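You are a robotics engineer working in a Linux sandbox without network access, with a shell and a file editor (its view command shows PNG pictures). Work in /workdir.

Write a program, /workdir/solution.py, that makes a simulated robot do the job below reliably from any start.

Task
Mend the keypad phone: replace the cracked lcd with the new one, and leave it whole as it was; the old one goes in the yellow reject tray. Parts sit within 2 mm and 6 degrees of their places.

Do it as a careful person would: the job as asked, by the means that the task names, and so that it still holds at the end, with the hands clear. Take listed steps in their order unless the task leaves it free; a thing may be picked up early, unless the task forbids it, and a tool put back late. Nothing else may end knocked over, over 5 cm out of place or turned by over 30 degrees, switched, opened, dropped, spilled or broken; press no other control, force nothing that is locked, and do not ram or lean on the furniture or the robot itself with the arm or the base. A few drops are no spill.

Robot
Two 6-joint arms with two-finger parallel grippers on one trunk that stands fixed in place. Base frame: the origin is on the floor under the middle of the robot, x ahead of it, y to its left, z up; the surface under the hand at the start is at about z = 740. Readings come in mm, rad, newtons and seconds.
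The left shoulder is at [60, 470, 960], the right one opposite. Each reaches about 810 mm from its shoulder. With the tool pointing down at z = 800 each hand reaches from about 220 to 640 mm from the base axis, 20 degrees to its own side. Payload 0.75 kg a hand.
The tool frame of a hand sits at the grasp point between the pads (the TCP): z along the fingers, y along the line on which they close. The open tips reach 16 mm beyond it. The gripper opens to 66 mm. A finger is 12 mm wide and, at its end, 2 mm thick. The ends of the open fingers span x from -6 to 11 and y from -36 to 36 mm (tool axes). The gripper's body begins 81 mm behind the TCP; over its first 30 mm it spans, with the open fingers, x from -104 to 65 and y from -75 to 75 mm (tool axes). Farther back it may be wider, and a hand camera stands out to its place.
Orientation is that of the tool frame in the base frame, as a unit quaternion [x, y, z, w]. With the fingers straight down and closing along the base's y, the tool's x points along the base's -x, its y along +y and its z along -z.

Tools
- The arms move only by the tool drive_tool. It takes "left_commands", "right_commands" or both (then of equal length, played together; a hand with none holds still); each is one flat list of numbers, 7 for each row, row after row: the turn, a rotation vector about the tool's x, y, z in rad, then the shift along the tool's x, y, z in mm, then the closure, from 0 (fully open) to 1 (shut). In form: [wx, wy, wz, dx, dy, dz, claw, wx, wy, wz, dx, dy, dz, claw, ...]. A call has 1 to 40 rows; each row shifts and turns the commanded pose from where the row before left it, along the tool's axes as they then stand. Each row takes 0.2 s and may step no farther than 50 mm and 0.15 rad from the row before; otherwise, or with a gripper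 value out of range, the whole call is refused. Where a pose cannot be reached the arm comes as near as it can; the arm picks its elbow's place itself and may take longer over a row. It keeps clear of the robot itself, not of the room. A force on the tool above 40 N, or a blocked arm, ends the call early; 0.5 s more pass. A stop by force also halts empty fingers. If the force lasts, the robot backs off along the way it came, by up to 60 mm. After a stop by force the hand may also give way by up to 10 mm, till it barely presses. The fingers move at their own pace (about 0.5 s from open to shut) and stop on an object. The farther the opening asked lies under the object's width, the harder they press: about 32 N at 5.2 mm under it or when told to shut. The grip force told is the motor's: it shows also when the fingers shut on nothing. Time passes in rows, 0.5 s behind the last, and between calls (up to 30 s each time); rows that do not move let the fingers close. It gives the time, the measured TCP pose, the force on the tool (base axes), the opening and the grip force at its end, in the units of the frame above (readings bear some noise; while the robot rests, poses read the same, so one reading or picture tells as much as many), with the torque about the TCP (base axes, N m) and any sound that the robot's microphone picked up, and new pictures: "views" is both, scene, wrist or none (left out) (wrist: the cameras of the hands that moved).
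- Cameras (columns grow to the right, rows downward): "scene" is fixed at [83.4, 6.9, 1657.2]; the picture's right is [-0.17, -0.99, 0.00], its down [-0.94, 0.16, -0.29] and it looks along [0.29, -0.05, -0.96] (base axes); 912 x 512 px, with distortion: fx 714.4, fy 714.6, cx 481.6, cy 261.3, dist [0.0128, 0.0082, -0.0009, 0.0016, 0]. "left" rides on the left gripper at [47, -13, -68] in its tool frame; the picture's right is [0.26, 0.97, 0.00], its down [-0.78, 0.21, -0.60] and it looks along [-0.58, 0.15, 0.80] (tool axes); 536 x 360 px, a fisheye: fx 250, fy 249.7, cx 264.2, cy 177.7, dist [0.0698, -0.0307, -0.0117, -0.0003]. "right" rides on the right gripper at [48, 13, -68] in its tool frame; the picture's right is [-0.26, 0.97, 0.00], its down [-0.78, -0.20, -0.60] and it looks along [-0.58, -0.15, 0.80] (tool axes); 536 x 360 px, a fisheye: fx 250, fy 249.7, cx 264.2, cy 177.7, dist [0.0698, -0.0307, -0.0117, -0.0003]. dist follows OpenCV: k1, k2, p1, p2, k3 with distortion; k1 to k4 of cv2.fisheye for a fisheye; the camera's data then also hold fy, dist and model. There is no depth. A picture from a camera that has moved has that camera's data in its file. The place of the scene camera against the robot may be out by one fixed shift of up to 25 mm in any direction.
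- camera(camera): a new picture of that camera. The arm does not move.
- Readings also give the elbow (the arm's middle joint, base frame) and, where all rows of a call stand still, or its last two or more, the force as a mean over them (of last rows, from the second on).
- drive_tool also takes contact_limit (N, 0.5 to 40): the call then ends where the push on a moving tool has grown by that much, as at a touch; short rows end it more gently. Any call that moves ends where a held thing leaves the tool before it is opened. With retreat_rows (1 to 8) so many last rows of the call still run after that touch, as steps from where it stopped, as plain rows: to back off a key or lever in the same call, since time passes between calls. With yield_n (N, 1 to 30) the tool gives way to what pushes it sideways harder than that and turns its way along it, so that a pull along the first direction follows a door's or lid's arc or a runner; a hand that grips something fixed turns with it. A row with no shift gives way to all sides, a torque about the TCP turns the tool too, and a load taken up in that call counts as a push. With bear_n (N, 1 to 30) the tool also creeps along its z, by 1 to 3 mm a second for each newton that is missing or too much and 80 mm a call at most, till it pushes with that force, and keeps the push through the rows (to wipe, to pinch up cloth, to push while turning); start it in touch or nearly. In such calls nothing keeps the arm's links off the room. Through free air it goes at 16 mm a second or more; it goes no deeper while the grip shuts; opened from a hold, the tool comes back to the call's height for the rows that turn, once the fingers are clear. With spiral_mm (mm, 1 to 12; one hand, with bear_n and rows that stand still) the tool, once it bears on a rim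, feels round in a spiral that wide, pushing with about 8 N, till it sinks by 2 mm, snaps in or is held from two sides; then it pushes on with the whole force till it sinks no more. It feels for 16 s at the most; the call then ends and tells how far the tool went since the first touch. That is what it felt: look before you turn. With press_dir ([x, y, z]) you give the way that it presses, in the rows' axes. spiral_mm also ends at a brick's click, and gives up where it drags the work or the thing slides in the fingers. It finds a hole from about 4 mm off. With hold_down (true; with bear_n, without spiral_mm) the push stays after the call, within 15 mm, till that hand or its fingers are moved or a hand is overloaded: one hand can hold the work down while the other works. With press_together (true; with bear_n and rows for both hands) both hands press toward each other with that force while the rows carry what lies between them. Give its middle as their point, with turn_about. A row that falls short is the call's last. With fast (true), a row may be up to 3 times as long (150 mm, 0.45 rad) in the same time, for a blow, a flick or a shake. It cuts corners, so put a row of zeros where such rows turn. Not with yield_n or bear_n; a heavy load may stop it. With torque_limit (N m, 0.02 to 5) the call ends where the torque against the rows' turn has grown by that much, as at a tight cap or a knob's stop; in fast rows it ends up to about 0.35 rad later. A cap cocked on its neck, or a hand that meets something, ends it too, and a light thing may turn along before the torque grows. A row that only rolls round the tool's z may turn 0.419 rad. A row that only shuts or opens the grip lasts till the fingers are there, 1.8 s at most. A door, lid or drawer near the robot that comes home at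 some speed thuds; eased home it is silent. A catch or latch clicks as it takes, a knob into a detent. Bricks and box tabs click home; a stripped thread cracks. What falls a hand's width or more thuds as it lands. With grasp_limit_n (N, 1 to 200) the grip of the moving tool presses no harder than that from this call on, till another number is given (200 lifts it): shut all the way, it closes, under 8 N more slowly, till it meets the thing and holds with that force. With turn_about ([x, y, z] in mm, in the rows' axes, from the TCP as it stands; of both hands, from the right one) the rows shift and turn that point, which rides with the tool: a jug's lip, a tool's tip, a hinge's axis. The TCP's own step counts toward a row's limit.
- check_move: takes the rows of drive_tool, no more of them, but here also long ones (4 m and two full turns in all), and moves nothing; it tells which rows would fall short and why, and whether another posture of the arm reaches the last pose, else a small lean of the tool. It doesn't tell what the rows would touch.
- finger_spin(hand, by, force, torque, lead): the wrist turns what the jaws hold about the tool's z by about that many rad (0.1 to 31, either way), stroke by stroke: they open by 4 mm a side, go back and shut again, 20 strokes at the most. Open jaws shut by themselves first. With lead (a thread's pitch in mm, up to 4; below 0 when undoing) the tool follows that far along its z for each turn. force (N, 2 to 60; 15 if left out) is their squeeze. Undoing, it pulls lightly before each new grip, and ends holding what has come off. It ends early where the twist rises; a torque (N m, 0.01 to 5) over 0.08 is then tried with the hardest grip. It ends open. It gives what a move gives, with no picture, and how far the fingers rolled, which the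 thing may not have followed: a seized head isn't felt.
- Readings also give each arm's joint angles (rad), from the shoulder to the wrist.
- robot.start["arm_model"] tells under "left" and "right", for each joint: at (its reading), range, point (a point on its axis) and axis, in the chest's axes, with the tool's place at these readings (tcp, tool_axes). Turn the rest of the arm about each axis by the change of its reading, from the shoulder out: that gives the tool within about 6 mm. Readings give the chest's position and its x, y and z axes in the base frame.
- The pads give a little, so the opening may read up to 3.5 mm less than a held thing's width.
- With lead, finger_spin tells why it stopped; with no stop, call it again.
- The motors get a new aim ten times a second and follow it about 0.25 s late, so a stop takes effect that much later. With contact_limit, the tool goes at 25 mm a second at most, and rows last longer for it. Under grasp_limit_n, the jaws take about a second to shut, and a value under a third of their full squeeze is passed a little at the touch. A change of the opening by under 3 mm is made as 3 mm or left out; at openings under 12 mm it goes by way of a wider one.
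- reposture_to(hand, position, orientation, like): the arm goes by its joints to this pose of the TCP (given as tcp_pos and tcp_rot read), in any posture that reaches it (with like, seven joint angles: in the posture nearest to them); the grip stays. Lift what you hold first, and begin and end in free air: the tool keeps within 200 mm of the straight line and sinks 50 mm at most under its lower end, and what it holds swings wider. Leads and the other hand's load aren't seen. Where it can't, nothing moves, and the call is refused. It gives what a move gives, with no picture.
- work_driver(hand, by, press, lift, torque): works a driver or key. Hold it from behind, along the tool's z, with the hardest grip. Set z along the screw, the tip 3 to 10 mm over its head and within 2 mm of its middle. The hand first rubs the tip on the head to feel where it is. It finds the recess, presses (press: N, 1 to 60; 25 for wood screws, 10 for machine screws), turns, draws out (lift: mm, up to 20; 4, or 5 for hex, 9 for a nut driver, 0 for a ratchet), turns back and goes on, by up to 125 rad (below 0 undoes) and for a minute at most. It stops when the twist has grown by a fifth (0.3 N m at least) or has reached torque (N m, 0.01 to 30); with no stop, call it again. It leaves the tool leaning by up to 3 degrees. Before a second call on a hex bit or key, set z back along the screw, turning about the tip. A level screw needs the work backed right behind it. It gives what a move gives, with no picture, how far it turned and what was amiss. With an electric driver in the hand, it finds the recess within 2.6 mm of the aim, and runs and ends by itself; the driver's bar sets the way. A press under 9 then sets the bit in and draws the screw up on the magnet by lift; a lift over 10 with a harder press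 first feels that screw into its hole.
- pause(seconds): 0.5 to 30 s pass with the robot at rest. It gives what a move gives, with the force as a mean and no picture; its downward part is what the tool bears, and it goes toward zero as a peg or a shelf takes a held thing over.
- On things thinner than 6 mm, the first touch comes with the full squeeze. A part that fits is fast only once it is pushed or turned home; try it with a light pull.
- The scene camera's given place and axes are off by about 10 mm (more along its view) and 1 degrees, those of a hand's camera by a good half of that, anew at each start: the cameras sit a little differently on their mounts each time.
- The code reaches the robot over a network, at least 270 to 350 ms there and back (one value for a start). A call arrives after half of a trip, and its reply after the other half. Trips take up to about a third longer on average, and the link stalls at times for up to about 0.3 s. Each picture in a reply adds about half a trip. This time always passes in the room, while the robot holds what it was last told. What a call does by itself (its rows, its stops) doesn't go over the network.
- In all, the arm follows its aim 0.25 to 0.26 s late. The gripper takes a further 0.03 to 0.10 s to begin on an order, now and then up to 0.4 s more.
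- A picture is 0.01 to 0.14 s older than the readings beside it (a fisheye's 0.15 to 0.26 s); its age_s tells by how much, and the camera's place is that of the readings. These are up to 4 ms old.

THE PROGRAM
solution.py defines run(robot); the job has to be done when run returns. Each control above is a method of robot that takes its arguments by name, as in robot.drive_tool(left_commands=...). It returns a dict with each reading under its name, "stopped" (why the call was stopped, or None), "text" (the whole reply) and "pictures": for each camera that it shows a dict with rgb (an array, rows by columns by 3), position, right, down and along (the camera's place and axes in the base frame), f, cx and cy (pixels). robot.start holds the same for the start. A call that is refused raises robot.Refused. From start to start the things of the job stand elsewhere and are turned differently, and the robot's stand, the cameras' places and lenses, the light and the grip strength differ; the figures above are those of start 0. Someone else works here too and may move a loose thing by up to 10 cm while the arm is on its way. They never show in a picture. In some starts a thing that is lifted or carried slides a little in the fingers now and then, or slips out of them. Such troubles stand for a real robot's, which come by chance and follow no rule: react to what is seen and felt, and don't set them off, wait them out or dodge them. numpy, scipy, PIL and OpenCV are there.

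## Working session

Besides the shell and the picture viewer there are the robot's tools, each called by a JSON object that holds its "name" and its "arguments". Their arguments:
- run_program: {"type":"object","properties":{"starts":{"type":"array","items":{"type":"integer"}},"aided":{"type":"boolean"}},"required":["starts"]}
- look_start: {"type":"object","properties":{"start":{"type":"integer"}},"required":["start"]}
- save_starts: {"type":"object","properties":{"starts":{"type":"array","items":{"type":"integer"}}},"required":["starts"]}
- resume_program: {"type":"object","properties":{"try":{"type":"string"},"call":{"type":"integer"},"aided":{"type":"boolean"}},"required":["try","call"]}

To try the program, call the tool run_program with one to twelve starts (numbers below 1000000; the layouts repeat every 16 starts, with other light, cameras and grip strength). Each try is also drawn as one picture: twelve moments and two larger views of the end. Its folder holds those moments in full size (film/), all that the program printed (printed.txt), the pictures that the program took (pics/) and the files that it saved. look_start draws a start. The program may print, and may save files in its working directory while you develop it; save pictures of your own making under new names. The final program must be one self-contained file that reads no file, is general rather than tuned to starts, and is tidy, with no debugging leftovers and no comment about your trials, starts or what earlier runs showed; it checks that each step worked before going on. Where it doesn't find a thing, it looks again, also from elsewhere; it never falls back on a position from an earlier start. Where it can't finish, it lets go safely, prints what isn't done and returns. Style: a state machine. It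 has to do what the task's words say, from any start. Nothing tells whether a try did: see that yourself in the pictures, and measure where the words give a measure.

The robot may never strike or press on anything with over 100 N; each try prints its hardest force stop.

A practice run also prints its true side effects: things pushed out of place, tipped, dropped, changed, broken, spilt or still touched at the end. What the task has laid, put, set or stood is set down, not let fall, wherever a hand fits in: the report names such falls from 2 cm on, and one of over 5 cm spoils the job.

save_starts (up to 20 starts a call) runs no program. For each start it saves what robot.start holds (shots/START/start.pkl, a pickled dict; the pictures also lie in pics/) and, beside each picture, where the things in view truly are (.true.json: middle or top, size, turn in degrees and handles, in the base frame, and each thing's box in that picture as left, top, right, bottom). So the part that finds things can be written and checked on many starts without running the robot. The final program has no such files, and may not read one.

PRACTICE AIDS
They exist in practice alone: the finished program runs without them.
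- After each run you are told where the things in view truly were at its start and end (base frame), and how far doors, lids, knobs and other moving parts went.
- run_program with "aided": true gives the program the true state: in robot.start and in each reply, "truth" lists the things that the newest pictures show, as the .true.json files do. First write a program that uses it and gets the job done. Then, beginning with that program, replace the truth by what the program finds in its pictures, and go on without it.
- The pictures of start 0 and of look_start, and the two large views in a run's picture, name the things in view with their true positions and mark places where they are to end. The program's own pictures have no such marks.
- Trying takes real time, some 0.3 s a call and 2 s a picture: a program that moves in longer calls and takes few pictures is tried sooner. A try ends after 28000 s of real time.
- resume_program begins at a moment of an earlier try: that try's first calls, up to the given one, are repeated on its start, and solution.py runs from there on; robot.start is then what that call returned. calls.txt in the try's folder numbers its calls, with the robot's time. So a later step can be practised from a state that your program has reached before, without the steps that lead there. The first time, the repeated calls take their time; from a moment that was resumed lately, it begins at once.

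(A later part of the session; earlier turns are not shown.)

{"name": "run_program", "arguments": {"starts": [105,106,107,108,109,110,111,112,113,114,115,116]}}

```text
start 105: the program ran to its end; ended at 498 s after 311 calls; force stops 0; side effects: none; picture: runs/051_start105/film.png
truly, at the start (base frame, mm): key mat middle [376.0, 54.0, 772.0], turned -90.0 degrees; keypad phone body middle [376.0, 80.0, 764.0], turned -90.0 degrees; new lcd middle [323.0, 258.0, 754.0], turned -74.0 degrees; fascia middle [376.0, 80.0, 770.0], turned -90.0 degrees; cracked lcd middle [376.0, 100.0, 770.0], turned -90.0 degrees; yellow reject tray top [342.0, -118.0, 744.0], turned -74.0 degrees; reject tray middle [342.0, -118.0, 751.0], turned -74.0 degrees; spares board middle [321.0, 265.0, 746.0], turned -74.0 degrees; keypad leaflet middle [676.0, -8.0, 873.0], turned -96.0 degrees; black test plug middle [395.0, -420.0, 745.0], turned -90.0 degrees
truly, at the end (base frame, mm): key mat middle [376.0, 53.0, 772.0], turned -90.0 degrees; keypad phone body middle [376.0, 80.0, 764.0], turned -90.0 degrees; new lcd middle [376.0, 100.0, 770.0], turned -90.0 degrees; fascia middle [376.0, 80.0, 770.0], turned -90.0 degrees; cracked lcd middle [348.0, -127.0, 746.0], turned -74.0 degrees; yellow reject tray top [342.0, -119.0, 744.0], turned -74.0 degrees; black test lead middle [268.0, -470.0, 742.0]; black test plug middle [395.0, -420.0, 745.0], turned -90.0 degrees; black test plug middle [395.0, -520.0, 745.0], turned -90.0 degrees; spares board middle [321.0, 265.0, 746.0], turned -74.0 degrees; supply switch middle [536.0, -503.0, 817.0], slid to 0.0 (shut 0.0, open 14.0); reject tray middle [342.0, -119.0, 751.0], turned -74.0 degrees
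truly, parts that move: supply switch slides from 0 (shut) to 14 (open) mm: 0 at the start, 0 to 0 on the way, 0 at the end
The phone is mended.

start 106: the program ran to its end; ended at 538 s after 318 calls; force stops 0; side effects: none; picture: runs/051_start106/film.png
truly, at the start (base frame, mm): key mat middle [476.0, 53.0, 772.0], turned -90.0 degrees; keypad phone body middle [476.0, 80.0, 764.0], turned -90.0 degrees; new lcd middle [567.0, 301.0, 754.0], turned -102.0 degrees; fascia middle [476.0, 80.0, 770.0], turned -90.0 degrees; cracked lcd middle [476.0, 100.0, 770.0], turned -90.0 degrees; yellow reject tray top [424.0, -85.0, 744.0], turned -58.0 degrees; reject tray middle [424.0, -85.0, 751.0], turned -58.0 degrees; spares board middle [568.0, 308.0, 746.0], turned -102.0 degrees
truly, at the end (base frame, mm): key mat middle [476.0, 53.0, 772.0], turned -90.0 degrees; keypad phone body middle [476.0, 80.0, 764.0], turned -90.0 degrees; new lcd middle [476.0, 100.0, 770.0], turned -90.0 degrees; fascia middle [476.0, 80.0, 770.0], turned -90.0 degrees; cracked lcd middle [428.0, -91.0, 746.0], turned -58.0 degrees; yellow reject tray top [425.0, -87.0, 744.0], turned -58.0 degrees; black test lead middle [368.0, -470.0, 742.0]; black test plug middle [495.0, -420.0, 745.0], turned -90.0 degrees; black test plug middle [495.0, -520.0, 745.0], turned -90.0 degrees
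The phone is mended.

start 107: the program ran to its end; ended at 598 s after 325 calls; force stops 0; side effects: none; picture: runs/051_start107/film.png
truly, at the start (base frame, mm): key mat middle [426.0, -47.0, 772.0], turned -90.0 degrees; keypad phone body middle [426.0, -20.0, 764.0], turned -90.0 degrees; new lcd middle [346.0, 152.0, 754.0], turned -105.0 degrees; fascia middle [426.0, -20.0, 770.0], turned -90.0 degrees; cracked lcd middle [426.0, 0.0, 770.0], turned -90.0 degrees; yellow reject tray top [439.0, -255.0, 744.0], turned -66.0 degrees; spares board middle [348.0, 158.0, 746.0], turned -105.0 degrees; reject tray middle [439.0, -255.0, 751.0], turned -66.0 degrees; keypad leaflet middle [645.0, 73.0, 873.0], turned -82.0 degrees
truly, at the end (base frame, mm): key mat middle [426.0, -46.0, 772.0], turned -90.0 degrees; keypad phone body middle [426.0, -20.0, 764.0], turned -90.0 degrees; new lcd middle [426.0, 0.0, 770.0], turned -90.0 degrees; fascia middle [426.0, -20.0, 770.0], turned -90.0 degrees; cracked lcd middle [440.0, -255.0, 746.0], turned -157.0 degrees; yellow reject tray top [440.0, -255.0, 744.0], turned -66.0 degrees; black test lead middle [318.0, -570.0, 742.0]; black test plug middle [445.0, -520.0, 745.0], turned -90.0 degrees; reject tray middle [440.0, -255.0, 751.0], turned -66.0 degrees; black test plug middle [445.0, -620.0, 745.0], turned -90.0 degrees; spares board middle [348.0, 158.0, 746.0], turned -105.0 degrees
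truly, parts that move: supply switch slides from 0 (shut) to 14 (open) mm: 0 at the start, 0 to 0 on the way, 0 at the end
The phone is mended.

start 108: the program ran to its end; ended at 727 s after 413 calls; force stops 0; side effects: none; picture: runs/051_start108/film.png
truly, at the start (base frame, mm): key mat middle [426.0, -97.0, 772.0], turned -90.0 degrees; keypad phone body middle [426.0, -70.0, 764.0], turned -90.0 degrees; new lcd middle [500.0, 164.0, 754.0], turned -95.0 degrees; fascia middle [426.0, -70.0, 770.0], turned -90.0 degrees; cracked lcd middle [426.0, -50.0, 770.0], turned -90.0 degrees; yellow reject tray top [521.0, 7.0, 744.0], turned 101.0 degrees; spares board middle [501.0, 171.0, 746.0], turned -95.0 degrees; reject tray middle [521.0, 7.0, 751.0], turned 101.0 degrees; keypad leaflet middle [729.0, -13.0, 873.0], turned -96.0 degrees
truly, at the end (base frame, mm): key mat middle [426.0, -96.0, 772.0], turned -90.0 degrees; keypad phone body middle [426.0, -70.0, 764.0], turned -90.0 degrees; new lcd middle [426.0, -50.0, 770.0], turned -90.0 degrees; fascia middle [426.0, -70.0, 770.0], turned -90.0 degrees; cracked lcd middle [522.0, 7.0, 746.0], turned -140.0 degrees; yellow reject tray top [522.0, 7.0, 744.0], turned 101.0 degrees; black test lead middle [318.0, -620.0, 742.0]; black test plug middle [445.0, -570.0, 745.0], turned -90.0 degrees; black test plug middle [445.0, -670.0, 745.0], turned -90.0 degrees
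While trying to fit the key mat: the key mat slipped out of the fingers.
While trying to fit the key mat: the key mat was hemmed in and had to be drawn clear.
While trying to fit the fascia: the fascia slipped out of the fingers.
The phone is mended.

start 109: the program ran to its end; ended at 556 s after 292 calls; force stops 0; side effects: none; picture: runs/051_start109/film.png
truly, at the start (base frame, mm): key mat middle [376.0, -97.0, 772.0], turned -90.0 degrees; keypad phone body middle [376.0, -70.0, 764.0], turned -90.0 degrees; new lcd middle [398.0, 161.0, 754.0], turned -92.0 degrees; fascia middle [376.0, -70.0, 770.0], turned -90.0 degrees; cracked lcd middle [376.0, -50.0, 770.0], turned -90.0 degrees; yellow reject tray top [327.0, -244.0, 744.0], turned -83.0 degrees; reject tray middle [327.0, -244.0, 751.0], turned -83.0 degrees; spares board middle [399.0, 168.0, 746.0], turned -92.0 degrees; keypad leaflet middle [669.0, -82.0, 873.0], turned -105.0 degrees
truly, at the end (base frame, mm): key mat middle [376.0, -96.0, 772.0], turned -90.0 degrees; keypad phone body middle [376.0, -70.0, 764.0], turned -90.0 degrees; new lcd middle [376.0, -50.0, 770.0], turned -90.0 degrees; fascia middle [376.0, -70.0, 770.0], turned -90.0 degrees; cracked lcd middle [328.0, -247.0, 746.0], turned -83.0 degrees; yellow reject tray top [328.0, -244.0, 744.0], turned -83.0 degrees; black test lead middle [268.0, -620.0, 742.0]; reject tray middle [328.0, -244.0, 751.0], turned -83.0 degrees; black test plug middle [395.0, -570.0, 745.0], turned -90.0 degrees; black test plug middle [395.0, -670.0, 745.0], turned -90.0 degrees; spares board middle [399.0, 168.0, 746.0], turned -92.0 degrees; supply switch middle [536.0, -653.0, 817.0], slid to 0.0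 (shut 0.0, open 14.0)
truly, parts that move: supply switch slides from 0 (shut) to 14 (open) mm: 0 at the start, 0 to 0 on the way, 0 at the end
The phone is mended.

start 110: the program ran to its end; ended at 671 s after 395 calls; force stops 0; side effects: none; picture: runs/051_start110/film.png
truly, at the start (base frame, mm): key mat middle [376.0, -46.0, 772.0], turned -90.0 degrees; keypad phone body middle [376.0, -20.0, 764.0], turned -90.0 degrees; new lcd middle [374.0, 217.0, 754.0], turned -112.0 degrees; fascia middle [376.0, -20.0, 770.0], turned -90.0 degrees; cracked lcd middle [376.0, 0.0, 770.0], turned -90.0 degrees; yellow reject tray top [493.0, -56.0, 744.0], turned 64.0 degrees; spares board middle [377.0, 224.0, 746.0], turned -112.0 degrees; reject tray middle [493.0, -56.0, 751.0], turned 64.0 degrees
truly, at the end (base frame, mm): key mat middle [376.0, -46.0, 772.0], turned -90.0 degrees; keypad phone body middle [376.0, -20.0, 764.0], turned -90.0 degrees; new lcd middle [376.0, 0.0, 770.0], turned -90.0 degrees; fascia middle [376.0, -20.0, 770.0], turned -90.0 degrees; cracked lcd middle [491.0, -56.0, 746.0], turned -132.0 degrees; yellow reject tray top [494.0, -56.0, 744.0], turned 64.0 degrees; black test lead middle [268.0, -570.0, 742.0]; black test plug middle [395.0, -520.0, 745.0], turned -90.0 degrees; spares board middle [377.0, 224.0, 746.0], turned -112.0 degrees; black test plug middle [395.0, -620.0, 745.0], turned -90.0 degrees; supply switch middle [536.0, -603.0, 817.0], slid to 0.0 (shut 0.0, open 14.0)
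truly, parts that move: supply switch slides from 0 (shut) to 14 (open) mm: 0 at the start, 0 to 0 on the way, 0 at the end
While trying to take the key mat off: the fingers did not get round the key mat.
While trying to put the cracked LCD in the tray: the fingers did not get round the cracked LCD.
The phone is mended.

start 111: the program ran to its end; ended at 608 s after 365 calls; force stops 0; side effects: none; picture: runs/051_start111/film.png
truly, at the start (base frame, mm): key mat middle [426.0, -97.0, 772.0], turned -90.0 degrees; keypad phone body middle [426.0, -70.0, 764.0], turned -90.0 degrees; new lcd middle [364.0, 53.0, 754.0], turned -105.0 degrees; fascia middle [426.0, -70.0, 770.0], turned -90.0 degrees; cracked lcd middle [426.0, -50.0, 770.0], turned -90.0 degrees; yellow reject tray top [376.0, -258.0, 744.0], turned -78.0 degrees; spares board middle [366.0, 60.0, 746.0], turned -105.0 degrees; reject tray middle [376.0, -258.0, 751.0], turned -78.0 degrees
truly, at the end (base frame, mm): key mat middle [426.0, -96.0, 772.0], turned -90.0 degrees; keypad phone body middle [426.0, -70.0, 764.0], turned -90.0 degrees; new lcd middle [426.0, -50.0, 770.0], turned -90.0 degrees; fascia middle [426.0, -70.0, 770.0], turned -90.0 degrees; cracked lcd middle [375.0, -259.0, 746.0], turned -77.0 degrees; yellow reject tray top [376.0, -257.0, 744.0], turned -78.0 degrees; black test lead middle [318.0, -620.0, 742.0]; reject tray middle [376.0, -257.0, 751.0], turned -78.0 degrees; black test plug middle [445.0, -570.0, 745.0], turned -90.0 degrees; black test plug middle [445.0, -670.0, 745.0], turned -90.0 degrees
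While trying to fit the fascia: the fascia slipped out of the fingers.
The phone is mended.

start 112: the program ran to its end; ended at 675 s after 394 calls; force stops 0; side effects: none; picture: runs/051_start112/film.png
truly, at the start (base frame, mm): key mat middle [376.0, 3.0, 772.0], turned -90.0 degrees; keypad phone body middle [376.0, 30.0, 764.0], turned -90.0 degrees; new lcd middle [496.0, 260.0, 754.0], turned -78.0 degrees; fascia middle [376.0, 30.0, 770.0], turned -90.0 degrees; cracked lcd middle [376.0, 50.0, 770.0], turned -90.0 degrees; yellow reject tray top [366.0, -208.0, 744.0], turned -65.0 degrees; spares board middle [494.0, 267.0, 746.0], turned -78.0 degrees; reject tray middle [366.0, -208.0, 751.0], turned -65.0 degrees; keypad leaflet middle [577.0, -61.0, 873.0], turned -94.0 degrees; black test plug middle [395.0, -470.0, 745.0], turned -90.0 degrees
truly, at the end (base frame, mm): key mat middle [376.0, 3.0, 772.0], turned -90.0 degrees; keypad phone body middle [376.0, 30.0, 764.0], turned -90.0 degrees; new lcd middle [376.0, 50.0, 770.0], turned -90.0 degrees; fascia middle [376.0, 30.0, 770.0], turned -90.0 degrees; cracked lcd middle [370.0, -212.0, 746.0], turned -65.0 degrees; yellow reject tray top [367.0, -207.0, 744.0], turned -65.0 degrees; black test lead middle [268.0, -520.0, 742.0]; black test plug middle [395.0, -470.0, 745.0], turned -90.0 degrees; black test plug middle [395.0, -570.0, 745.0], turned -90.0 degrees; reject tray middle [367.0, -207.0, 751.0], turned -65.0 degrees; supply switch middle [536.0, -553.0, 817.0], slid to 0.0 (shut 0.0, open 14.0); spares board middle [494.0, 267.0, 746.0], turned -78.0 degrees
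truly, parts that move: supply switch slides from 0 (shut) to 14 (open) mm: 0 at the start, 0 to 0 on the way, 0 at the end
While trying to put the cracked LCD in the tray: the cracked LCD slipped out of the fingers.
The new LCD did not go home.
The phone is mended.

start 113: the program ran to its end; ended at 547 s after 339 calls; force stops 0; side effects: none; picture: runs/051_start113/film.png
truly, at the start (base frame, mm): key mat middle [376.0, 54.0, 772.0], turned -90.0 degrees; keypad phone body middle [376.0, 80.0, 764.0], turned -90.0 degrees; new lcd middle [278.0, 168.0, 754.0], turned -66.0 degrees; fascia middle [376.0, 80.0, 770.0], turned -90.0 degrees; cracked lcd middle [376.0, 100.0, 770.0], turned -90.0 degrees; yellow reject tray top [351.0, -85.0, 744.0], turned -116.0 degrees; spares board middle [275.0, 174.0, 746.0], turned -66.0 degrees; reject tray middle [351.0, -85.0, 751.0], turned -116.0 degrees; keypad leaflet middle [614.0, 11.0, 873.0], turned -84.0 degrees
truly, at the end (base frame, mm): key mat middle [376.0, 53.0, 772.0], turned -90.0 degrees; keypad phone body middle [376.0, 80.0, 764.0], turned -90.0 degrees; new lcd middle [376.0, 100.0, 770.0], turned -90.0 degrees; fascia middle [376.0, 80.0, 770.0], turned -90.0 degrees; cracked lcd middle [356.0, -92.0, 746.0], turned -71.0 degrees; yellow reject tray top [352.0, -86.0, 744.0], turned -116.0 degrees; black test lead middle [268.0, -470.0, 742.0]; black test plug middle [395.0, -420.0, 745.0], turned -90.0 degrees; black test plug middle [395.0, -520.0, 745.0], turned -90.0 degrees; supply switch middle [536.0, -503.0, 817.0], slid to 0.0 (shut 0.0, open 14.0); spares board middle [275.0, 174.0, 746.0], turned -66.0 degrees
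truly, parts that move: supply switch slides from 0 (shut) to 14 (open) mm: 0 at the start, 0 to 0 on the way, 0 at the end
While trying to take the fascia off: the fascia slipped out of the fingers.
The phone is mended.

start 114: the program ran to its end; ended at 564 s after 345 calls; force stops 0; side effects: none; picture: runs/051_start114/film.png
truly, at the start (base frame, mm): key mat middle [376.0, -47.0, 772.0], turned -90.0 degrees; keypad phone body middle [376.0, -20.0, 764.0], turned -90.0 degrees; new lcd middle [397.0, 142.0, 754.0], turned -53.0 degrees; fascia middle [376.0, -20.0, 770.0], turned -90.0 degrees; cracked lcd middle [376.0, 0.0, 770.0], turned -90.0 degrees; yellow reject tray top [320.0, -284.0, 744.0], turned -88.0 degrees; spares board middle [393.0, 147.0, 746.0], turned -53.0 degrees; reject tray middle [320.0, -284.0, 751.0], turned -88.0 degrees; keypad leaflet middle [594.0, -58.0, 873.0], turned -94.0 degrees; black test plug middle [395.0, -520.0, 745.0], turned -90.0 degrees
truly, at the end (base frame, mm): key mat middle [376.0, -46.0, 772.0], turned -90.0 degrees; keypad phone body middle [376.0, -20.0, 764.0], turned -90.0 degrees; new lcd middle [376.0, 0.0, 770.0], turned -90.0 degrees; fascia middle [376.0, -20.0, 770.0], turned -90.0 degrees; cracked lcd middle [318.0, -284.0, 746.0], turned -88.0 degrees; yellow reject tray top [320.0, -284.0, 744.0], turned -88.0 degrees; black test lead middle [268.0, -570.0, 742.0]; reject tray middle [320.0, -284.0, 751.0], turned -88.0 degrees; black test plug middle [395.0, -520.0, 745.0], turned -90.0 degrees; black test plug middle [395.0, -620.0, 745.0], turned -90.0 degrees; supply switch middle [536.0, -603.0, 817.0], slid to 0.0 (shut 0.0, open 14.0); spares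 board middle [393.0, 147.0, 746.0], turned -53.0 degrees
truly, parts that move: supply switch slides from 0 (shut) to 14 (open) mm: 0 at the start, 0 to 0 on the way, 0 at the end
The phone is mended.

start 115: the program ran to its end; ended at 569 s after 347 calls; force stops 0; side effects: none; picture: runs/051_start115/film.png
truly, at the start (base frame, mm): key mat middle [376.0, 103.0, 772.0], turned -90.0 degrees; keypad phone body middle [376.0, 130.0, 764.0], turned -90.0 degrees; new lcd middle [333.0, 344.0, 754.0], turned -120.0 degrees; fascia middle [376.0, 130.0, 770.0], turned -90.0 degrees; cracked lcd middle [376.0, 150.0, 770.0], turned -90.0 degrees; yellow reject tray top [373.0, -145.0, 744.0], turned -121.0 degrees; reject tray middle [373.0, -145.0, 751.0], turned -121.0 degrees; spares board middle [337.0, 350.0, 746.0], turned -120.0 degrees; keypad leaflet middle [638.0, 37.0, 873.0], turned -106.0 degrees; black test plug middle [395.0, -370.0, 745.0], turned -90.0 degrees; black test lead middle [268.0, -420.0, 742.0]
truly, at the end (base frame, mm): key mat middle [376.0, 103.0, 772.0], turned -90.0 degrees; keypad phone body middle [376.0, 130.0, 764.0], turned -90.0 degrees; new lcd middle [376.0, 150.0, 770.0], turned -90.0 degrees; fascia middle [376.0, 130.0, 770.0], turned -90.0 degrees; cracked lcd middle [380.0, -150.0, 746.0], turned -61.0 degrees; yellow reject tray top [374.0, -148.0, 744.0], turned -121.0 degrees; black test lead middle [268.0, -420.0, 742.0]; spares board middle [337.0, 350.0, 746.0], turned -120.0 degrees; black test plug middle [395.0, -470.0, 745.0], turned -90.0 degrees; black test plug middle [395.0, -370.0, 745.0], turned -90.0 degrees; supply switch middle [536.0, -453.0, 817.0], slid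 to 0.0 (shut 0.0, open 14.0); reject tray middle [374.0, -148.0, 751.0], turned -121.0 degrees
truly, parts that move: supply switch slides from 0 (shut) to 14 (open) mm: 0 at the start, 0 to 0 on the way, 0 at the end
While trying to fit the fascia: the fascia slipped out of the fingers.
While trying to fit the fascia: the fascia was hemmed in and had to be drawn clear.
The phone is mended.

start 116: the program ran to its end; ended at 573 s after 336 calls; force stops 0; side effects: none; picture: runs/051_start116/film.png
truly, at the start (base frame, mm): key mat middle [426.0, -47.0, 772.0], turned -90.0 degrees; keypad phone body middle [426.0, -20.0, 764.0], turned -90.0 degrees; new lcd middle [352.0, 119.0, 754.0], turned -58.0 degrees; fascia middle [426.0, -20.0, 770.0], turned -90.0 degrees; cracked lcd middle [426.0, 0.0, 770.0], turned -90.0 degrees; yellow reject tray top [425.0, -213.0, 744.0], turned -59.0 degrees; reject tray middle [425.0, -213.0, 751.0], turned -59.0 degrees; spares board middle [348.0, 125.0, 746.0], turned -58.0 degrees; keypad leaflet middle [707.0, -92.0, 873.0], turned -75.0 degrees; black test plug middle [445.0, -520.0, 745.0], turned -90.0 degrees
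truly, at the end (base frame, mm): key mat middle [426.0, -46.0, 772.0], turned -90.0 degrees; keypad phone body middle [426.0, -20.0, 764.0], turned -90.0 degrees; new lcd middle [426.0, 0.0, 770.0], turned -90.0 degrees; fascia middle [426.0, -20.0, 770.0], turned -90.0 degrees; cracked lcd middle [423.0, -212.0, 746.0], turned -148.0 degrees; yellow reject tray top [427.0, -212.0, 744.0], turned -59.0 degrees; black test lead middle [318.0, -570.0, 742.0]; black test plug middle [445.0, -520.0, 745.0], turned -90.0 degrees; black test plug middle [445.0, -620.0, 745.0], turned -90.0 degrees; reject tray middle [427.0, -212.0, 751.0], turned -59.0 degrees; spares board middle [348.0, 125.0, 746.0], turned -58.0 degrees; supply switch middle [586.0, -603.0, 817.0], slid to 0.0 (shut 0.0, open 14.0)
truly, parts that move: supply switch slides from 0 (shut) to 14 (open) mm: 0 at the start, 0 to 0 on the way, 0 at the end
The phone is mended.
```

View /workdir/runs/051_start108/film.png

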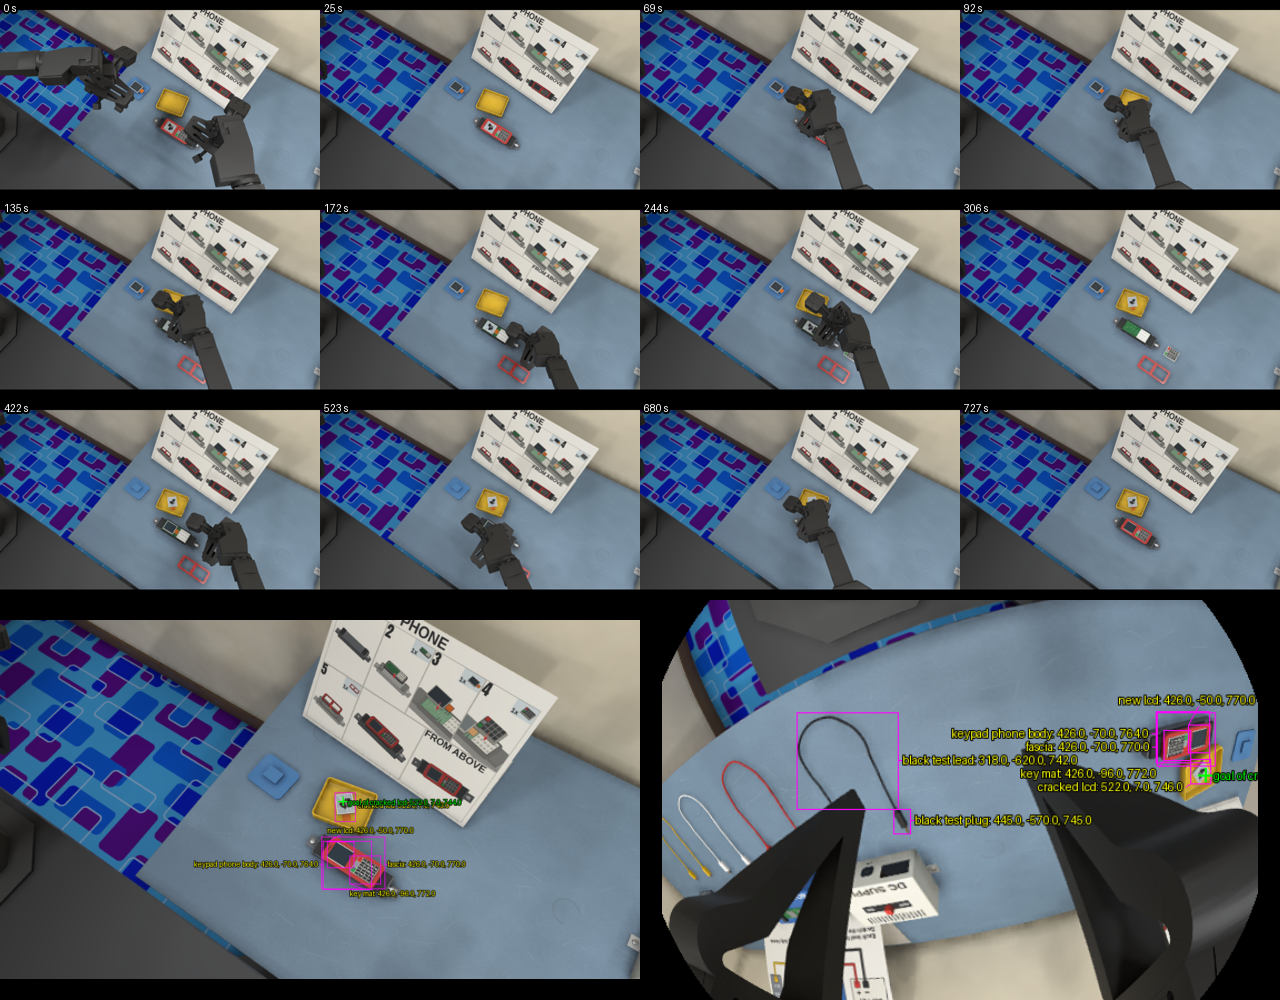

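View /workdir/runs/051_start112/film.png

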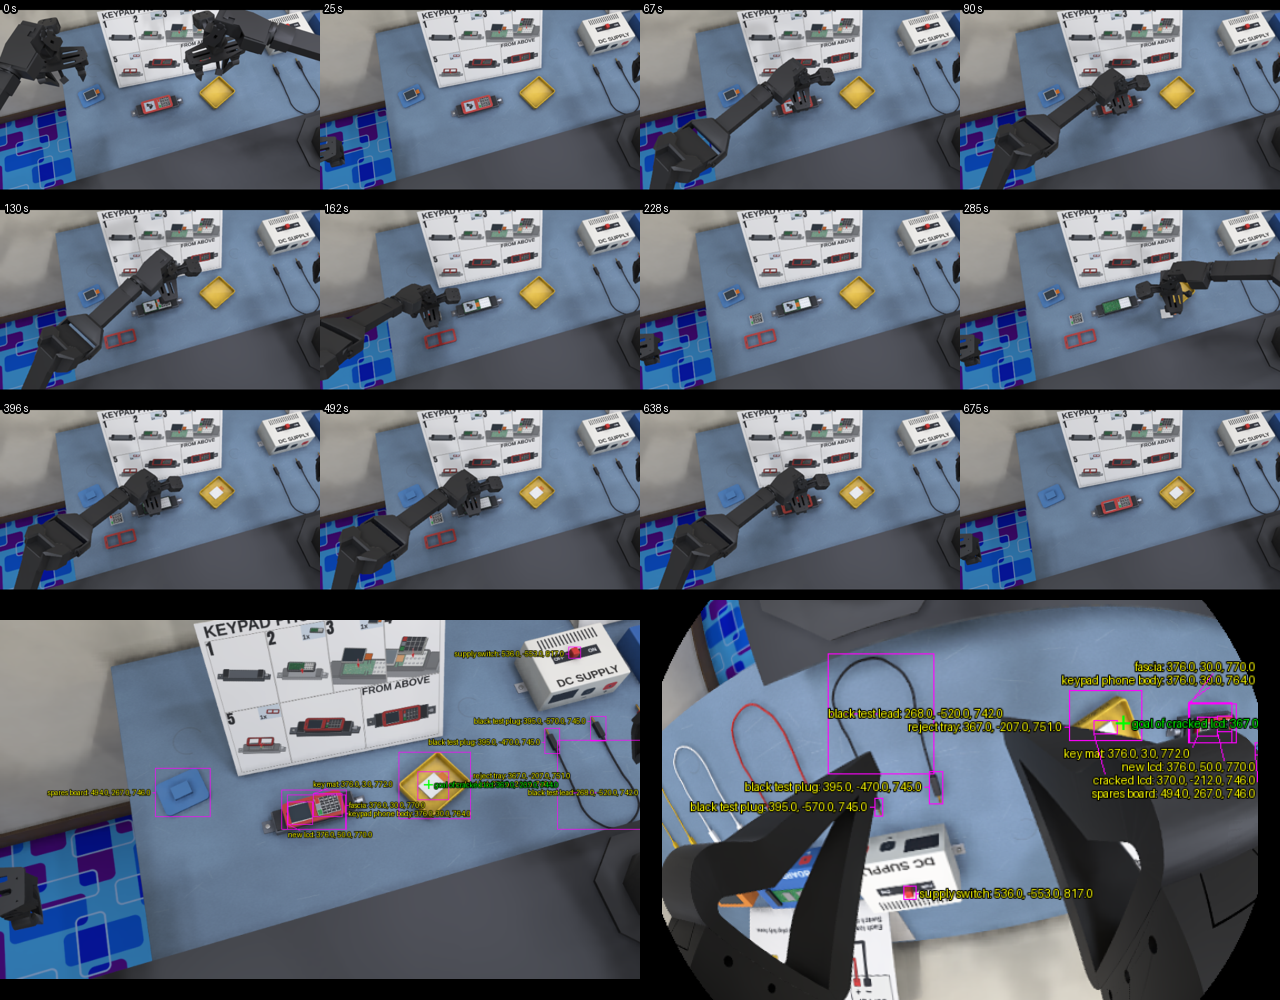

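```bash
cd /workdir && sed -n 1,420p solution.py
```

```text
"""Replace the cracked LCD of a keypad phone.

The job is a state machine (State, Job and run, at the end of the file): the fascia and the key mat
come off and are parked, the cracked LCD goes into the tray, and the new LCD, the mat and the fascia
go in. Each step is checked by sight, sound or force, and is begun again if it did not work.

The arms' readings are some millimetres and degrees off, so each hand works by what its own camera
shows: edge models of the things are fitted to the pictures, and a part goes back to the pose that
the same hand, in the same posture, saw its seat at. Lengths are in mm, and poses are 4 x 4 matrices.
"""

import re
from collections import Counter
from contextlib import suppress
from enum import Enum
from functools import partial

import cv2
import numpy as np
from scipy.spatial.transform import Rotation

# ---------------------------------------------------------------- rigid poses

UP = np.array([0.0, 0.0, 1.0])


def pose(rot=None, pos=(0.0, 0.0, 0.0)):
    out = np.eye(4)
    if rot is not None:
        out[:3, :3] = rot
    out[:3, 3] = pos
    return out


def shift(x=0.0, y=0.0, z=0.0):
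    return pose(pos=(x, y, z))


def turn(axis, degrees):
    return pose(Rotation.from_euler(axis, degrees, degrees=True).as_matrix())


def inverse(t):
    return pose(t[:3, :3].T, -t[:3, :3].T @ t[:3, 3])


def apply(t, points):
    return np.asarray(points, float) @ t[:3, :3].T + t[:3, 3]


def apply_each(poses, points):
    return points @ poses[:, :3, :3].transpose(0, 2, 1) + poses[:, None, :3, 3]


def from_twist(v):
    """The pose with rotation vector v[:3] and position v[3:]."""
    return pose(Rotation.from_rotvec(v[:3]).as_matrix(), v[3:])


def to_twist(t):
    return np.r_[Rotation.from_matrix(t[:3, :3]).as_rotvec(), t[:3, 3]]


def gap(goal, now):
    """Turn and shift from one pose to another, in base axes."""
    return np.r_[Rotation.from_matrix(goal[:3, :3] @ now[:3, :3].T).as_rotvec(),
                 goal[:3, 3] - now[:3, 3]]


def moved(t, v):
    """A pose after a turn about its own origin and a shift, in base axes."""
    return pose(Rotation.from_rotvec(v[:3]).as_matrix() @ t[:3, :3], t[:3, 3] + v[3:])


def raised(t, height):
    return shift(z=height) @ t


def yaw_of(t):
    return np.degrees(np.arctan2(t[1, 0], t[0, 0]))


def lean_of(t):
    """Degrees between a pose's z and the z of the frame it is given in."""
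    return np.degrees(np.arccos(np.clip(t[2, 2], -1.0, 1.0)))


def lying(x, y, z, yaw):
    return shift(x, y, z) @ turn('z', yaw)


def levelled(t):
    return lying(*t[:3, 3], yaw_of(t))


def with_height(t, z):
    return raised(t, z - t[2, 3])


def apart(a, b):
    """The level distance between two poses."""
    return np.hypot(*(a[:2, 3] - b[:2, 3]))


def within(points, place, size, margin):
    """Which of the points lie over a rectangle of this size, widened by a margin, at this place."""
    return (np.abs(apply(inverse(levelled(place)), points)[..., :2]) < np.array(size) / 2 + margin).all(-1)


def wrapped(degrees):
    return (degrees + 180.0) % 360.0 - 180.0


def grid(xs, ys, z=0.0):
    return np.stack(np.meshgrid(xs, ys, z), -1).reshape(-1, 3)


def unit(v):
    return v / (np.linalg.norm(v, axis=-1, keepdims=True) + 1e-12)


# ------------------------------------------------------------------- pictures

class Picture:
    """A picture with its lens, and the camera's pose in the base frame."""

    def __init__(self, data, camera=None):
        self.rgb = cv2.GaussianBlur(np.asarray(data['rgb'], np.float32), (0, 0), 0.6)
        self.focal = np.array([data['f'], data.get('fy', data['f'])], float)
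        self.centre = np.array([data['cx'], data['cy']], float)
        self.dist = np.r_[np.asarray(data.get('dist', []), float), np.zeros(5)]
        self.fisheye = data.get('model') == 'fisheye'
        if camera is None:
            u, _, v = np.linalg.svd(np.array([data['right'], data['down'], data['along']], float).T)
            camera = pose(u @ v, data['position'])
        self.camera = camera
        height, width = self.rgb.shape[:2]
        self.clear = np.zeros((height, width), np.uint8)
        self.clear[3:-3, 3:-3] = 1
        if self.fisheye:
            v, u = np.ogrid[:height, :width]
            self.clear[np.hypot(u - self.centre[0], v - self.centre[1]) > 1.02 * self.focal[0]] = 0

    def pixels(self, points):
        """Pixels of points given in the camera's frame."""
        p, k = np.asarray(points, float), self.dist
        if self.fisheye:
            r = np.hypot(p[..., 0], p[..., 1]) + 1e-9
            t = np.minimum(np.arctan2(r, p[..., 2]), 1.35)
            t2 = t * t
            xy = p[..., :2] * (t * (1 + t2 * (k[0] + t2 * (k[1] + t2 * (k[2] + t2 * k[3])))) / r)[..., None]
        else:
            depth = np.maximum(p[..., 2], 1.0)
            a, b = np.clip(p[..., 0] / depth, -2, 2), np.clip(p[..., 1] / depth, -2, 2)
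            r2 = a * a + b * b
            s = 1 + r2 * (k[0] + r2 * (k[1] + r2 * k[4]))
            xy = np.stack([a * s + 2 * k[2] * a * b + k[3] * (r2 + 2 * a * a),
                           b * s + k[2] * (r2 + 2 * b * b) + 2 * k[3] * a * b], -1)
        return xy * self.focal + self.centre

    def project(self, points):
        """Pixels of points given in the base frame."""
        return self.pixels(apply(inverse(self.camera), points))

    def in_line(self, place, z):
        """The point at a height that lies in line with the camera and a place."""
        eye = self.camera[:3, 3]
        return eye + (place[:3, 3] - eye) * (z - eye[2]) / (place[2, 3] - eye[2])

    def hide(self, points, margin=3):
        """Mark the convex hull of these base-frame points as hiding what lies behind."""
        points = np.asarray(points, float)
        between = [(1 - a) * points[:, None] + a * points[None] for a in (0.0, 0.25, 0.5)]
        hull = cv2.convexHull(np.round(self.project(np.reshape(between, (-1, 3)))).astype(np.int32))
        cv2.fillConvexPoly(self.clear, hull, 0)
        cv2.polylines(self.clear, [hull], True, 0, 2 * margin + 1)

    def is_clear(self, uv):
        height, width = self.clear.shape
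        u = np.clip(np.round(uv[..., 0]).astype(int), 0, width - 1)
        v = np.clip(np.round(uv[..., 1]).astype(int), 0, height - 1)
        return self.clear[v, u] > 0

    def colours(self, points):
        """The colours seen at base-frame points, and which of them are in view."""
        uv = self.project(points)
        return sample(self.rgb, uv), self.is_clear(uv)


def sample(image, uv):
    """Bilinear samples of an image at an array of pixels of any shape."""
    flat = uv.reshape(-1, 2).astype(np.float32)
    count = len(flat)
    flat = np.vstack([flat, np.zeros((-count % 512, 2), np.float32)]).reshape(-1, 512, 2)
    out = cv2.remap(image, flat[..., 0], flat[..., 1], cv2.INTER_LINEAR, borderMode=cv2.BORDER_REPLICATE)
    return out.reshape((-1,) + image.shape[2:])[:count].reshape(uv.shape[:-1] + image.shape[2:])


def find_edges(image, uv, normal, tint, reach):
    """Along each normal: the offset and height of the steepest fall of the tinted value."""
    steps = np.arange(-reach - 1.5, reach + 1.51, 0.5)
    side = normal[:, ::-1] * [1, -1]
    line = uv[:, None] + steps[None, :, None] * normal[:, None]
    colours = sum(sample(image, line + a * side[:, None]) for a in (-1, 0, 1)) / 3
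    profile = np.einsum('nkc,nc->nk', colours, tint)
    fall = (profile[:, :-4] - profile[:, 4:] + profile[:, 1:-3] - profile[:, 3:-1]) / 1.5
    steps = steps[2:-2]
    peak = np.zeros(fall.shape, bool)
    peak[:, 1:-1] = (fall[:, 1:-1] >= fall[:, :-2]) & (fall[:, 1:-1] >= fall[:, 2:])
    merit = np.where(peak, np.sqrt(np.maximum(fall, 0)) * np.exp(-0.5 * (steps / reach) ** 2), 0)
    at = np.clip(merit.argmax(1), 1, len(steps) - 2)
    rows = np.arange(len(uv))
    a, b, c = fall[rows, at - 1], fall[rows, at], fall[rows, at + 1]
    offset = steps[at] + 0.5 * np.clip(0.5 * (a - c) / np.minimum(a - 2 * b + c, -1e-6), -1, 1)
    return offset, np.where(peak[rows, at], b, 0)


# --------------------------------------------------------------- edge models

class Edges:
    """Points on a thing's edges, each with its direction, its outward side and the colour step there.

    drop is the height of a wall of the same colour under the edge: where the
    camera sees that wall, the step lies at the wall's foot. With a drop of NaN
    the wall's look is unknown, and the edge is left out there.
    """

    FIELDS = ('point', 'along', 'out', 'tint', 'drop')

    def __init__(self, point, along, out, tint, drop):
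        self.point, self.along, self.out, self.tint, self.drop = point, along, out, tint, drop

    def __add__(self, other):
        return Edges(*(np.concatenate([getattr(self, f), getattr(other, f)]) for f in self.FIELDS))

    def __len__(self):
        return len(self.point)

    def only(self, keep):
        return Edges(*(getattr(self, f)[keep] for f in self.FIELDS))

    def seen_from(self, in_camera):
        """The edges as they show to a camera in whose frame the thing has this pose."""
        facing = ((inverse(in_camera)[:3, 3] - self.point) * self.out).sum(1) > 0
        point = self.point - np.outer(np.where(facing, self.drop, 0.0), UP)
        return Edges(point, self.along, self.out, self.tint, self.drop).only(np.isfinite(point[:, 2]))

    def outline(self, picture, in_camera):
        """The points' pixels, and their outward normals in the picture."""
        uv, ahead, outside = picture.pixels(apply(in_camera, np.array(
            [self.point, self.point + 0.3 * self.along, self.point + 0.3 * self.out])))
        normal = unit(ahead - uv)[:, ::-1] * [1, -1]
        return uv, normal * np.where(((outside - uv) * normal).sum(1) < 0, -1, 1)[:, None]


def segment(a, b, out, tint, drop=0.0, spacing=2.0):
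    a, b = np.array(a, float), np.array(b, float)
    count = max(2, int(round(np.linalg.norm(b - a) / spacing)) + 1)
    rows = np.ones((count, 1))
    return Edges(np.linspace(a, b, count), rows * unit(b - a), rows * np.array(out, float),
                 rows * np.array(tint, float), np.full(count, float(drop)))


def rectangle(x0, x1, half, z, tint, drop=0.0, corner=1.5, hole=False, y=0.0, sides='xXyY', spacing=2.0):
    """The edges of a level rectangle whose inside (for a hole: outside) has the tint."""
    s = -1.0 if hole else 1.0
    y0, y1 = y - half, y + half
    lines = {'x': ((x0, y0 + corner, z), (x0, y1 - corner, z), (-s, 0, 0)),
             'X': ((x1, y0 + corner, z), (x1, y1 - corner, z), (s, 0, 0)),
             'y': ((x0 + corner, y0, z), (x1 - corner, y0, z), (0, -s, 0)),
             'Y': ((x0 + corner, y1, z), (x1 - corner, y1, z), (0, s, 0))}
    parts = [segment(*lines[side], tint, drop, spacing) for side in sides]
    return sum(parts[1:], parts[0])


class Fit:
    """A fitted pose, with the number of edge points in view and of those that agree."""

    def __init__(self, t, in_view, count):
        self.pose, self.in_view, self.count = t, in_view, count
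        self.share = count / max(in_view, 1)
        self.merit, self.sound, self.model = count, False, None


EDGE_MIN = 10.0
LEVEL = [np.eye(4)]
LEANING = LEVEL + [turn('x', a) for a in (-55, -30, 30, 55)] + [turn('y', a) for a in (-45, -22, 22, 45)]


def refine(views, start, sigma, reaches=(6, 4, 2.5, 2), prior=None):
    """Fit one pose to the edges in (picture, edges) views.

    sigma holds the prior's spread: degrees about, and mm along, the thing's axes.
    """
    prior = start if prior is None else prior
    stiff = 1.0 / np.r_[np.radians(sigma[:3]), sigma[3:]]
    nudges = np.diag([1e-4] * 3 + [1e-2] * 3)
    nudged = [from_twist(v) for v in nudges]
    t = start
    for reach in reaches:
        found = []
        for picture, model in views:
            to_camera = inverse(picture.camera)
            edges = model.seen_from(to_camera @ t)
            uv, normal = edges.outline(picture, to_camera @ t)
            offset, height = find_edges(picture.rgb, uv, normal, edges.tint, reach)
            goal = uv + offset[:, None] * normal
            clear = picture.is_clear(uv) & picture.is_clear(goal)
            found.append((picture, to_camera, edges.point[clear], goal[clear], normal[clear], height[clear]))
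        height = np.concatenate([f[5] for f in found])
        trust = np.clip(height / (2.5 * EDGE_MIN), 0, 1) * (height > EDGE_MIN)

        def misses(at):
            return np.concatenate([((pic.pixels(apply(cam @ at, p)) - q) * n).sum(1)
                                   for pic, cam, p, q, n, _ in found])

        for scale in (0.6, 0.4, 0.25, 0.25):
            miss = misses(t)
            slope = np.array([misses(t @ n) - miss for n in nudged]).T / nudges.diagonal()
            weight = trust / (1 + (miss / (scale * max(reach, 2))) ** 2) ** 2 / 0.6 ** 2
            normal_matrix = slope.T @ (slope * weight[:, None]) + np.diag(stiff ** 2)
            pull = slope.T @ (weight * miss) + stiff ** 2 * to_twist(inverse(prior) @ t)
            t = t @ from_twist(-np.linalg.solve(normal_matrix, pull))
    return Fit(t, len(height), int(((np.abs(misses(t)) < 0.8) & (height > EDGE_MIN)).sum()))


def best_guesses(picture, edges, guesses, keep=3, blur=1.5):
    """The poses, of many, at which the edges best meet the picture's colour steps."""
    image = cv2.GaussianBlur(picture.rgb, (0, 0), blur)
    guesses = inverse(picture.camera) @ np.asarray(guesses)
    edges = edges.seen_from(guesses[len(guesses) // 2]).only(slice(None, None, max(1, len(edges) // 80)))
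    scores = []
    for chunk in np.array_split(guesses, 1 + len(guesses) // 1000):
        uv, outside = (picture.pixels(apply_each(chunk, p)) for p in (edges.point, edges.point + 0.3 * edges.out))
        step = unit(outside - uv) * 1.3 * blur
        fall = ((sample(image, uv - step) - sample(image, uv + step)) * edges.tint).sum(-1)
        scores.append((np.tanh(np.maximum(fall, -3.0) / 30.0) * picture.is_clear(uv)).sum(1))
    best = []
    for i in np.argsort(-np.concatenate(scores))[:300]:
        if all(np.abs(apply(guesses[i], edges.point) - apply(b, edges.point)).max() > 3.0 for b in best):
            best.append(guesses[i])
            if len(best) == keep:
                break
    return [picture.camera @ b for b in best]


def spread_around(t, xy, step, yaws=(0.0,), depths=(0.0,), way=UP):
    """A grid of poses round t, in its own axes; the depths count along a way."""
    line = np.arange(-np.ceil(xy / step), np.ceil(xy / step) + 0.5) * step
    offsets = (grid(line, line)[:, None] + np.outer(depths, way)).reshape(-1, 3)
    out = np.tile(np.array([turn('z', yaw) for yaw in yaws])[:, None], (1, len(offsets), 1, 1))
    out[:, :, :3, 3] = offsets
    return t @ out.reshape(-1, 4, 4)


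class Model:
    """How a thing looks: its edges, the share of them that has to show, its patches of colour and its marks.

    A mark is (points, other points, tint, least): each of the points shows more
    of the tint than three quarters of what its partner shows, by at least so much.
    """

    def __init__(self, edges, least_share, patches, marks=()):
        self.edges, self.least_share, self.patches, self.marks = edges, least_share, patches, marks

    def judged(self, picture, fit):
        faults, in_view = 0, 0
        for points, partners, tint, least in self.marks:
            (here, seen), (there, seen_too) = (picture.colours(apply(fit.pose, p)) for p in (points, partners))
            faults += (((here - 0.75 * there) @ tint < least) & seen & seen_too).sum()
            in_view += (seen & seen_too).sum()
        fit.merit, fit.model = fit.count - 3 * faults, self
        fit.sound = (fit.share > self.least_share and fit.count > 0.3 * len(self.edges)
                     and faults <= 0.2 * in_view)
        return fit

    def locate(self, picture, guess, xy, yaw=4.0, depth=0.0, sigma=(3, 3, 6, 10, 10, 6)):
        """Search round a guess for the thing, and fit it; the guess wins unless another fit is clearly better."""
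        eye = apply(inverse(guess), picture.camera[:3, 3])
        distance = np.linalg.norm(eye)
        pixel = distance / picture.focal[0]
        blur = max(np.clip(0.7 / pixel, 0.6, 1.5), xy / 18.0 / pixel)
        step = max(1.0, 2.0 * blur * pixel)
        size = np.linalg.norm(self.edges.point[:, :2], axis=1).max()
        yaws = np.linspace(-yaw, yaw, 1 + 2 * int(np.ceil(np.radians(yaw) * size / (1.5 * step))))
        depths = np.linspace(-depth, depth, 1 + 2 * int(np.ceil(depth * size / distance / (1.5 * step))))
        reaches = np.clip(np.array([2.4, 1.6, 1.0, 0.8]) / pixel, 1.5, 6.0)
        guesses = spread_around(guess, xy, step, yaws, depths, unit(eye))
        fits = [self.judged(picture, refine([(picture, self.edges)], start, np.array(sigma, float), reaches, guess))
                for start in [guess] + best_guesses(picture, self.edges, guesses, blur=blur)]
        return max(fits, key=lambda fit: fit.merit + (0.05 * fit.count if fit is fits[0] else 0.0))

    def fit_at(self, picture, patch, blob, leans):
        """The best fit of the thing, turned any way and with one of these leans, with a patch of it at a point."""
        slack = 2.0 + 0.05 * np.sqrt(patch.area)
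        ray = picture.camera[:3, 3] - blob
        distance = np.linalg.norm(ray)

        def best_from(starts):
            return max((self.locate(picture, start, slack, 4.0, 0.06 * distance, (8, 8, 10, 20, 20, 20))
                        for start in starts), key=lambda fit: fit.merit)

        depths = np.linspace(-10.0, 30.0, 1 + int(2500.0 / distance) // 4) if len(leans) > 1 else [0.0]
        turns = spread_around(shift(*blob), slack, slack / 2, np.arange(0.0, 360.0, 4.0), depths, unit(ray))
        blur = np.clip(1.2 * picture.focal[0] / distance, 0.8, 3.0)
        fit = best_from(start for lean in leans for start in best_guesses(
            picture, self.edges, turns @ lean @ shift(*-np.array(patch.place)), 1 + 2 // len(leans), blur))
        return best_from([fit.pose, fit.pose @ turn('z', 180.0)])

    def search(self, picture, centre, radius, leans, may_be):
        """The sound fits within a square round a point, at places where the thing may be."""
        blobs = [(patch, blob) for patch in self.patches
                 for blob in patch.blobs(picture, np.array(centre, float), radius)[:12] if may_be(shift(*blob))]
        fits = [self.fit_at(picture, patch, blob, leans) for patch, blob in blobs[:12 if leans is LEVEL else 3]]
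        return [fit for fit in fits if fit.sound and may_be(fit.pose)]


# ---------------------------------------------------- the things, and finding them
# Each thing's frame lies in the middle of its top, with x toward the phone's keypad end.
```

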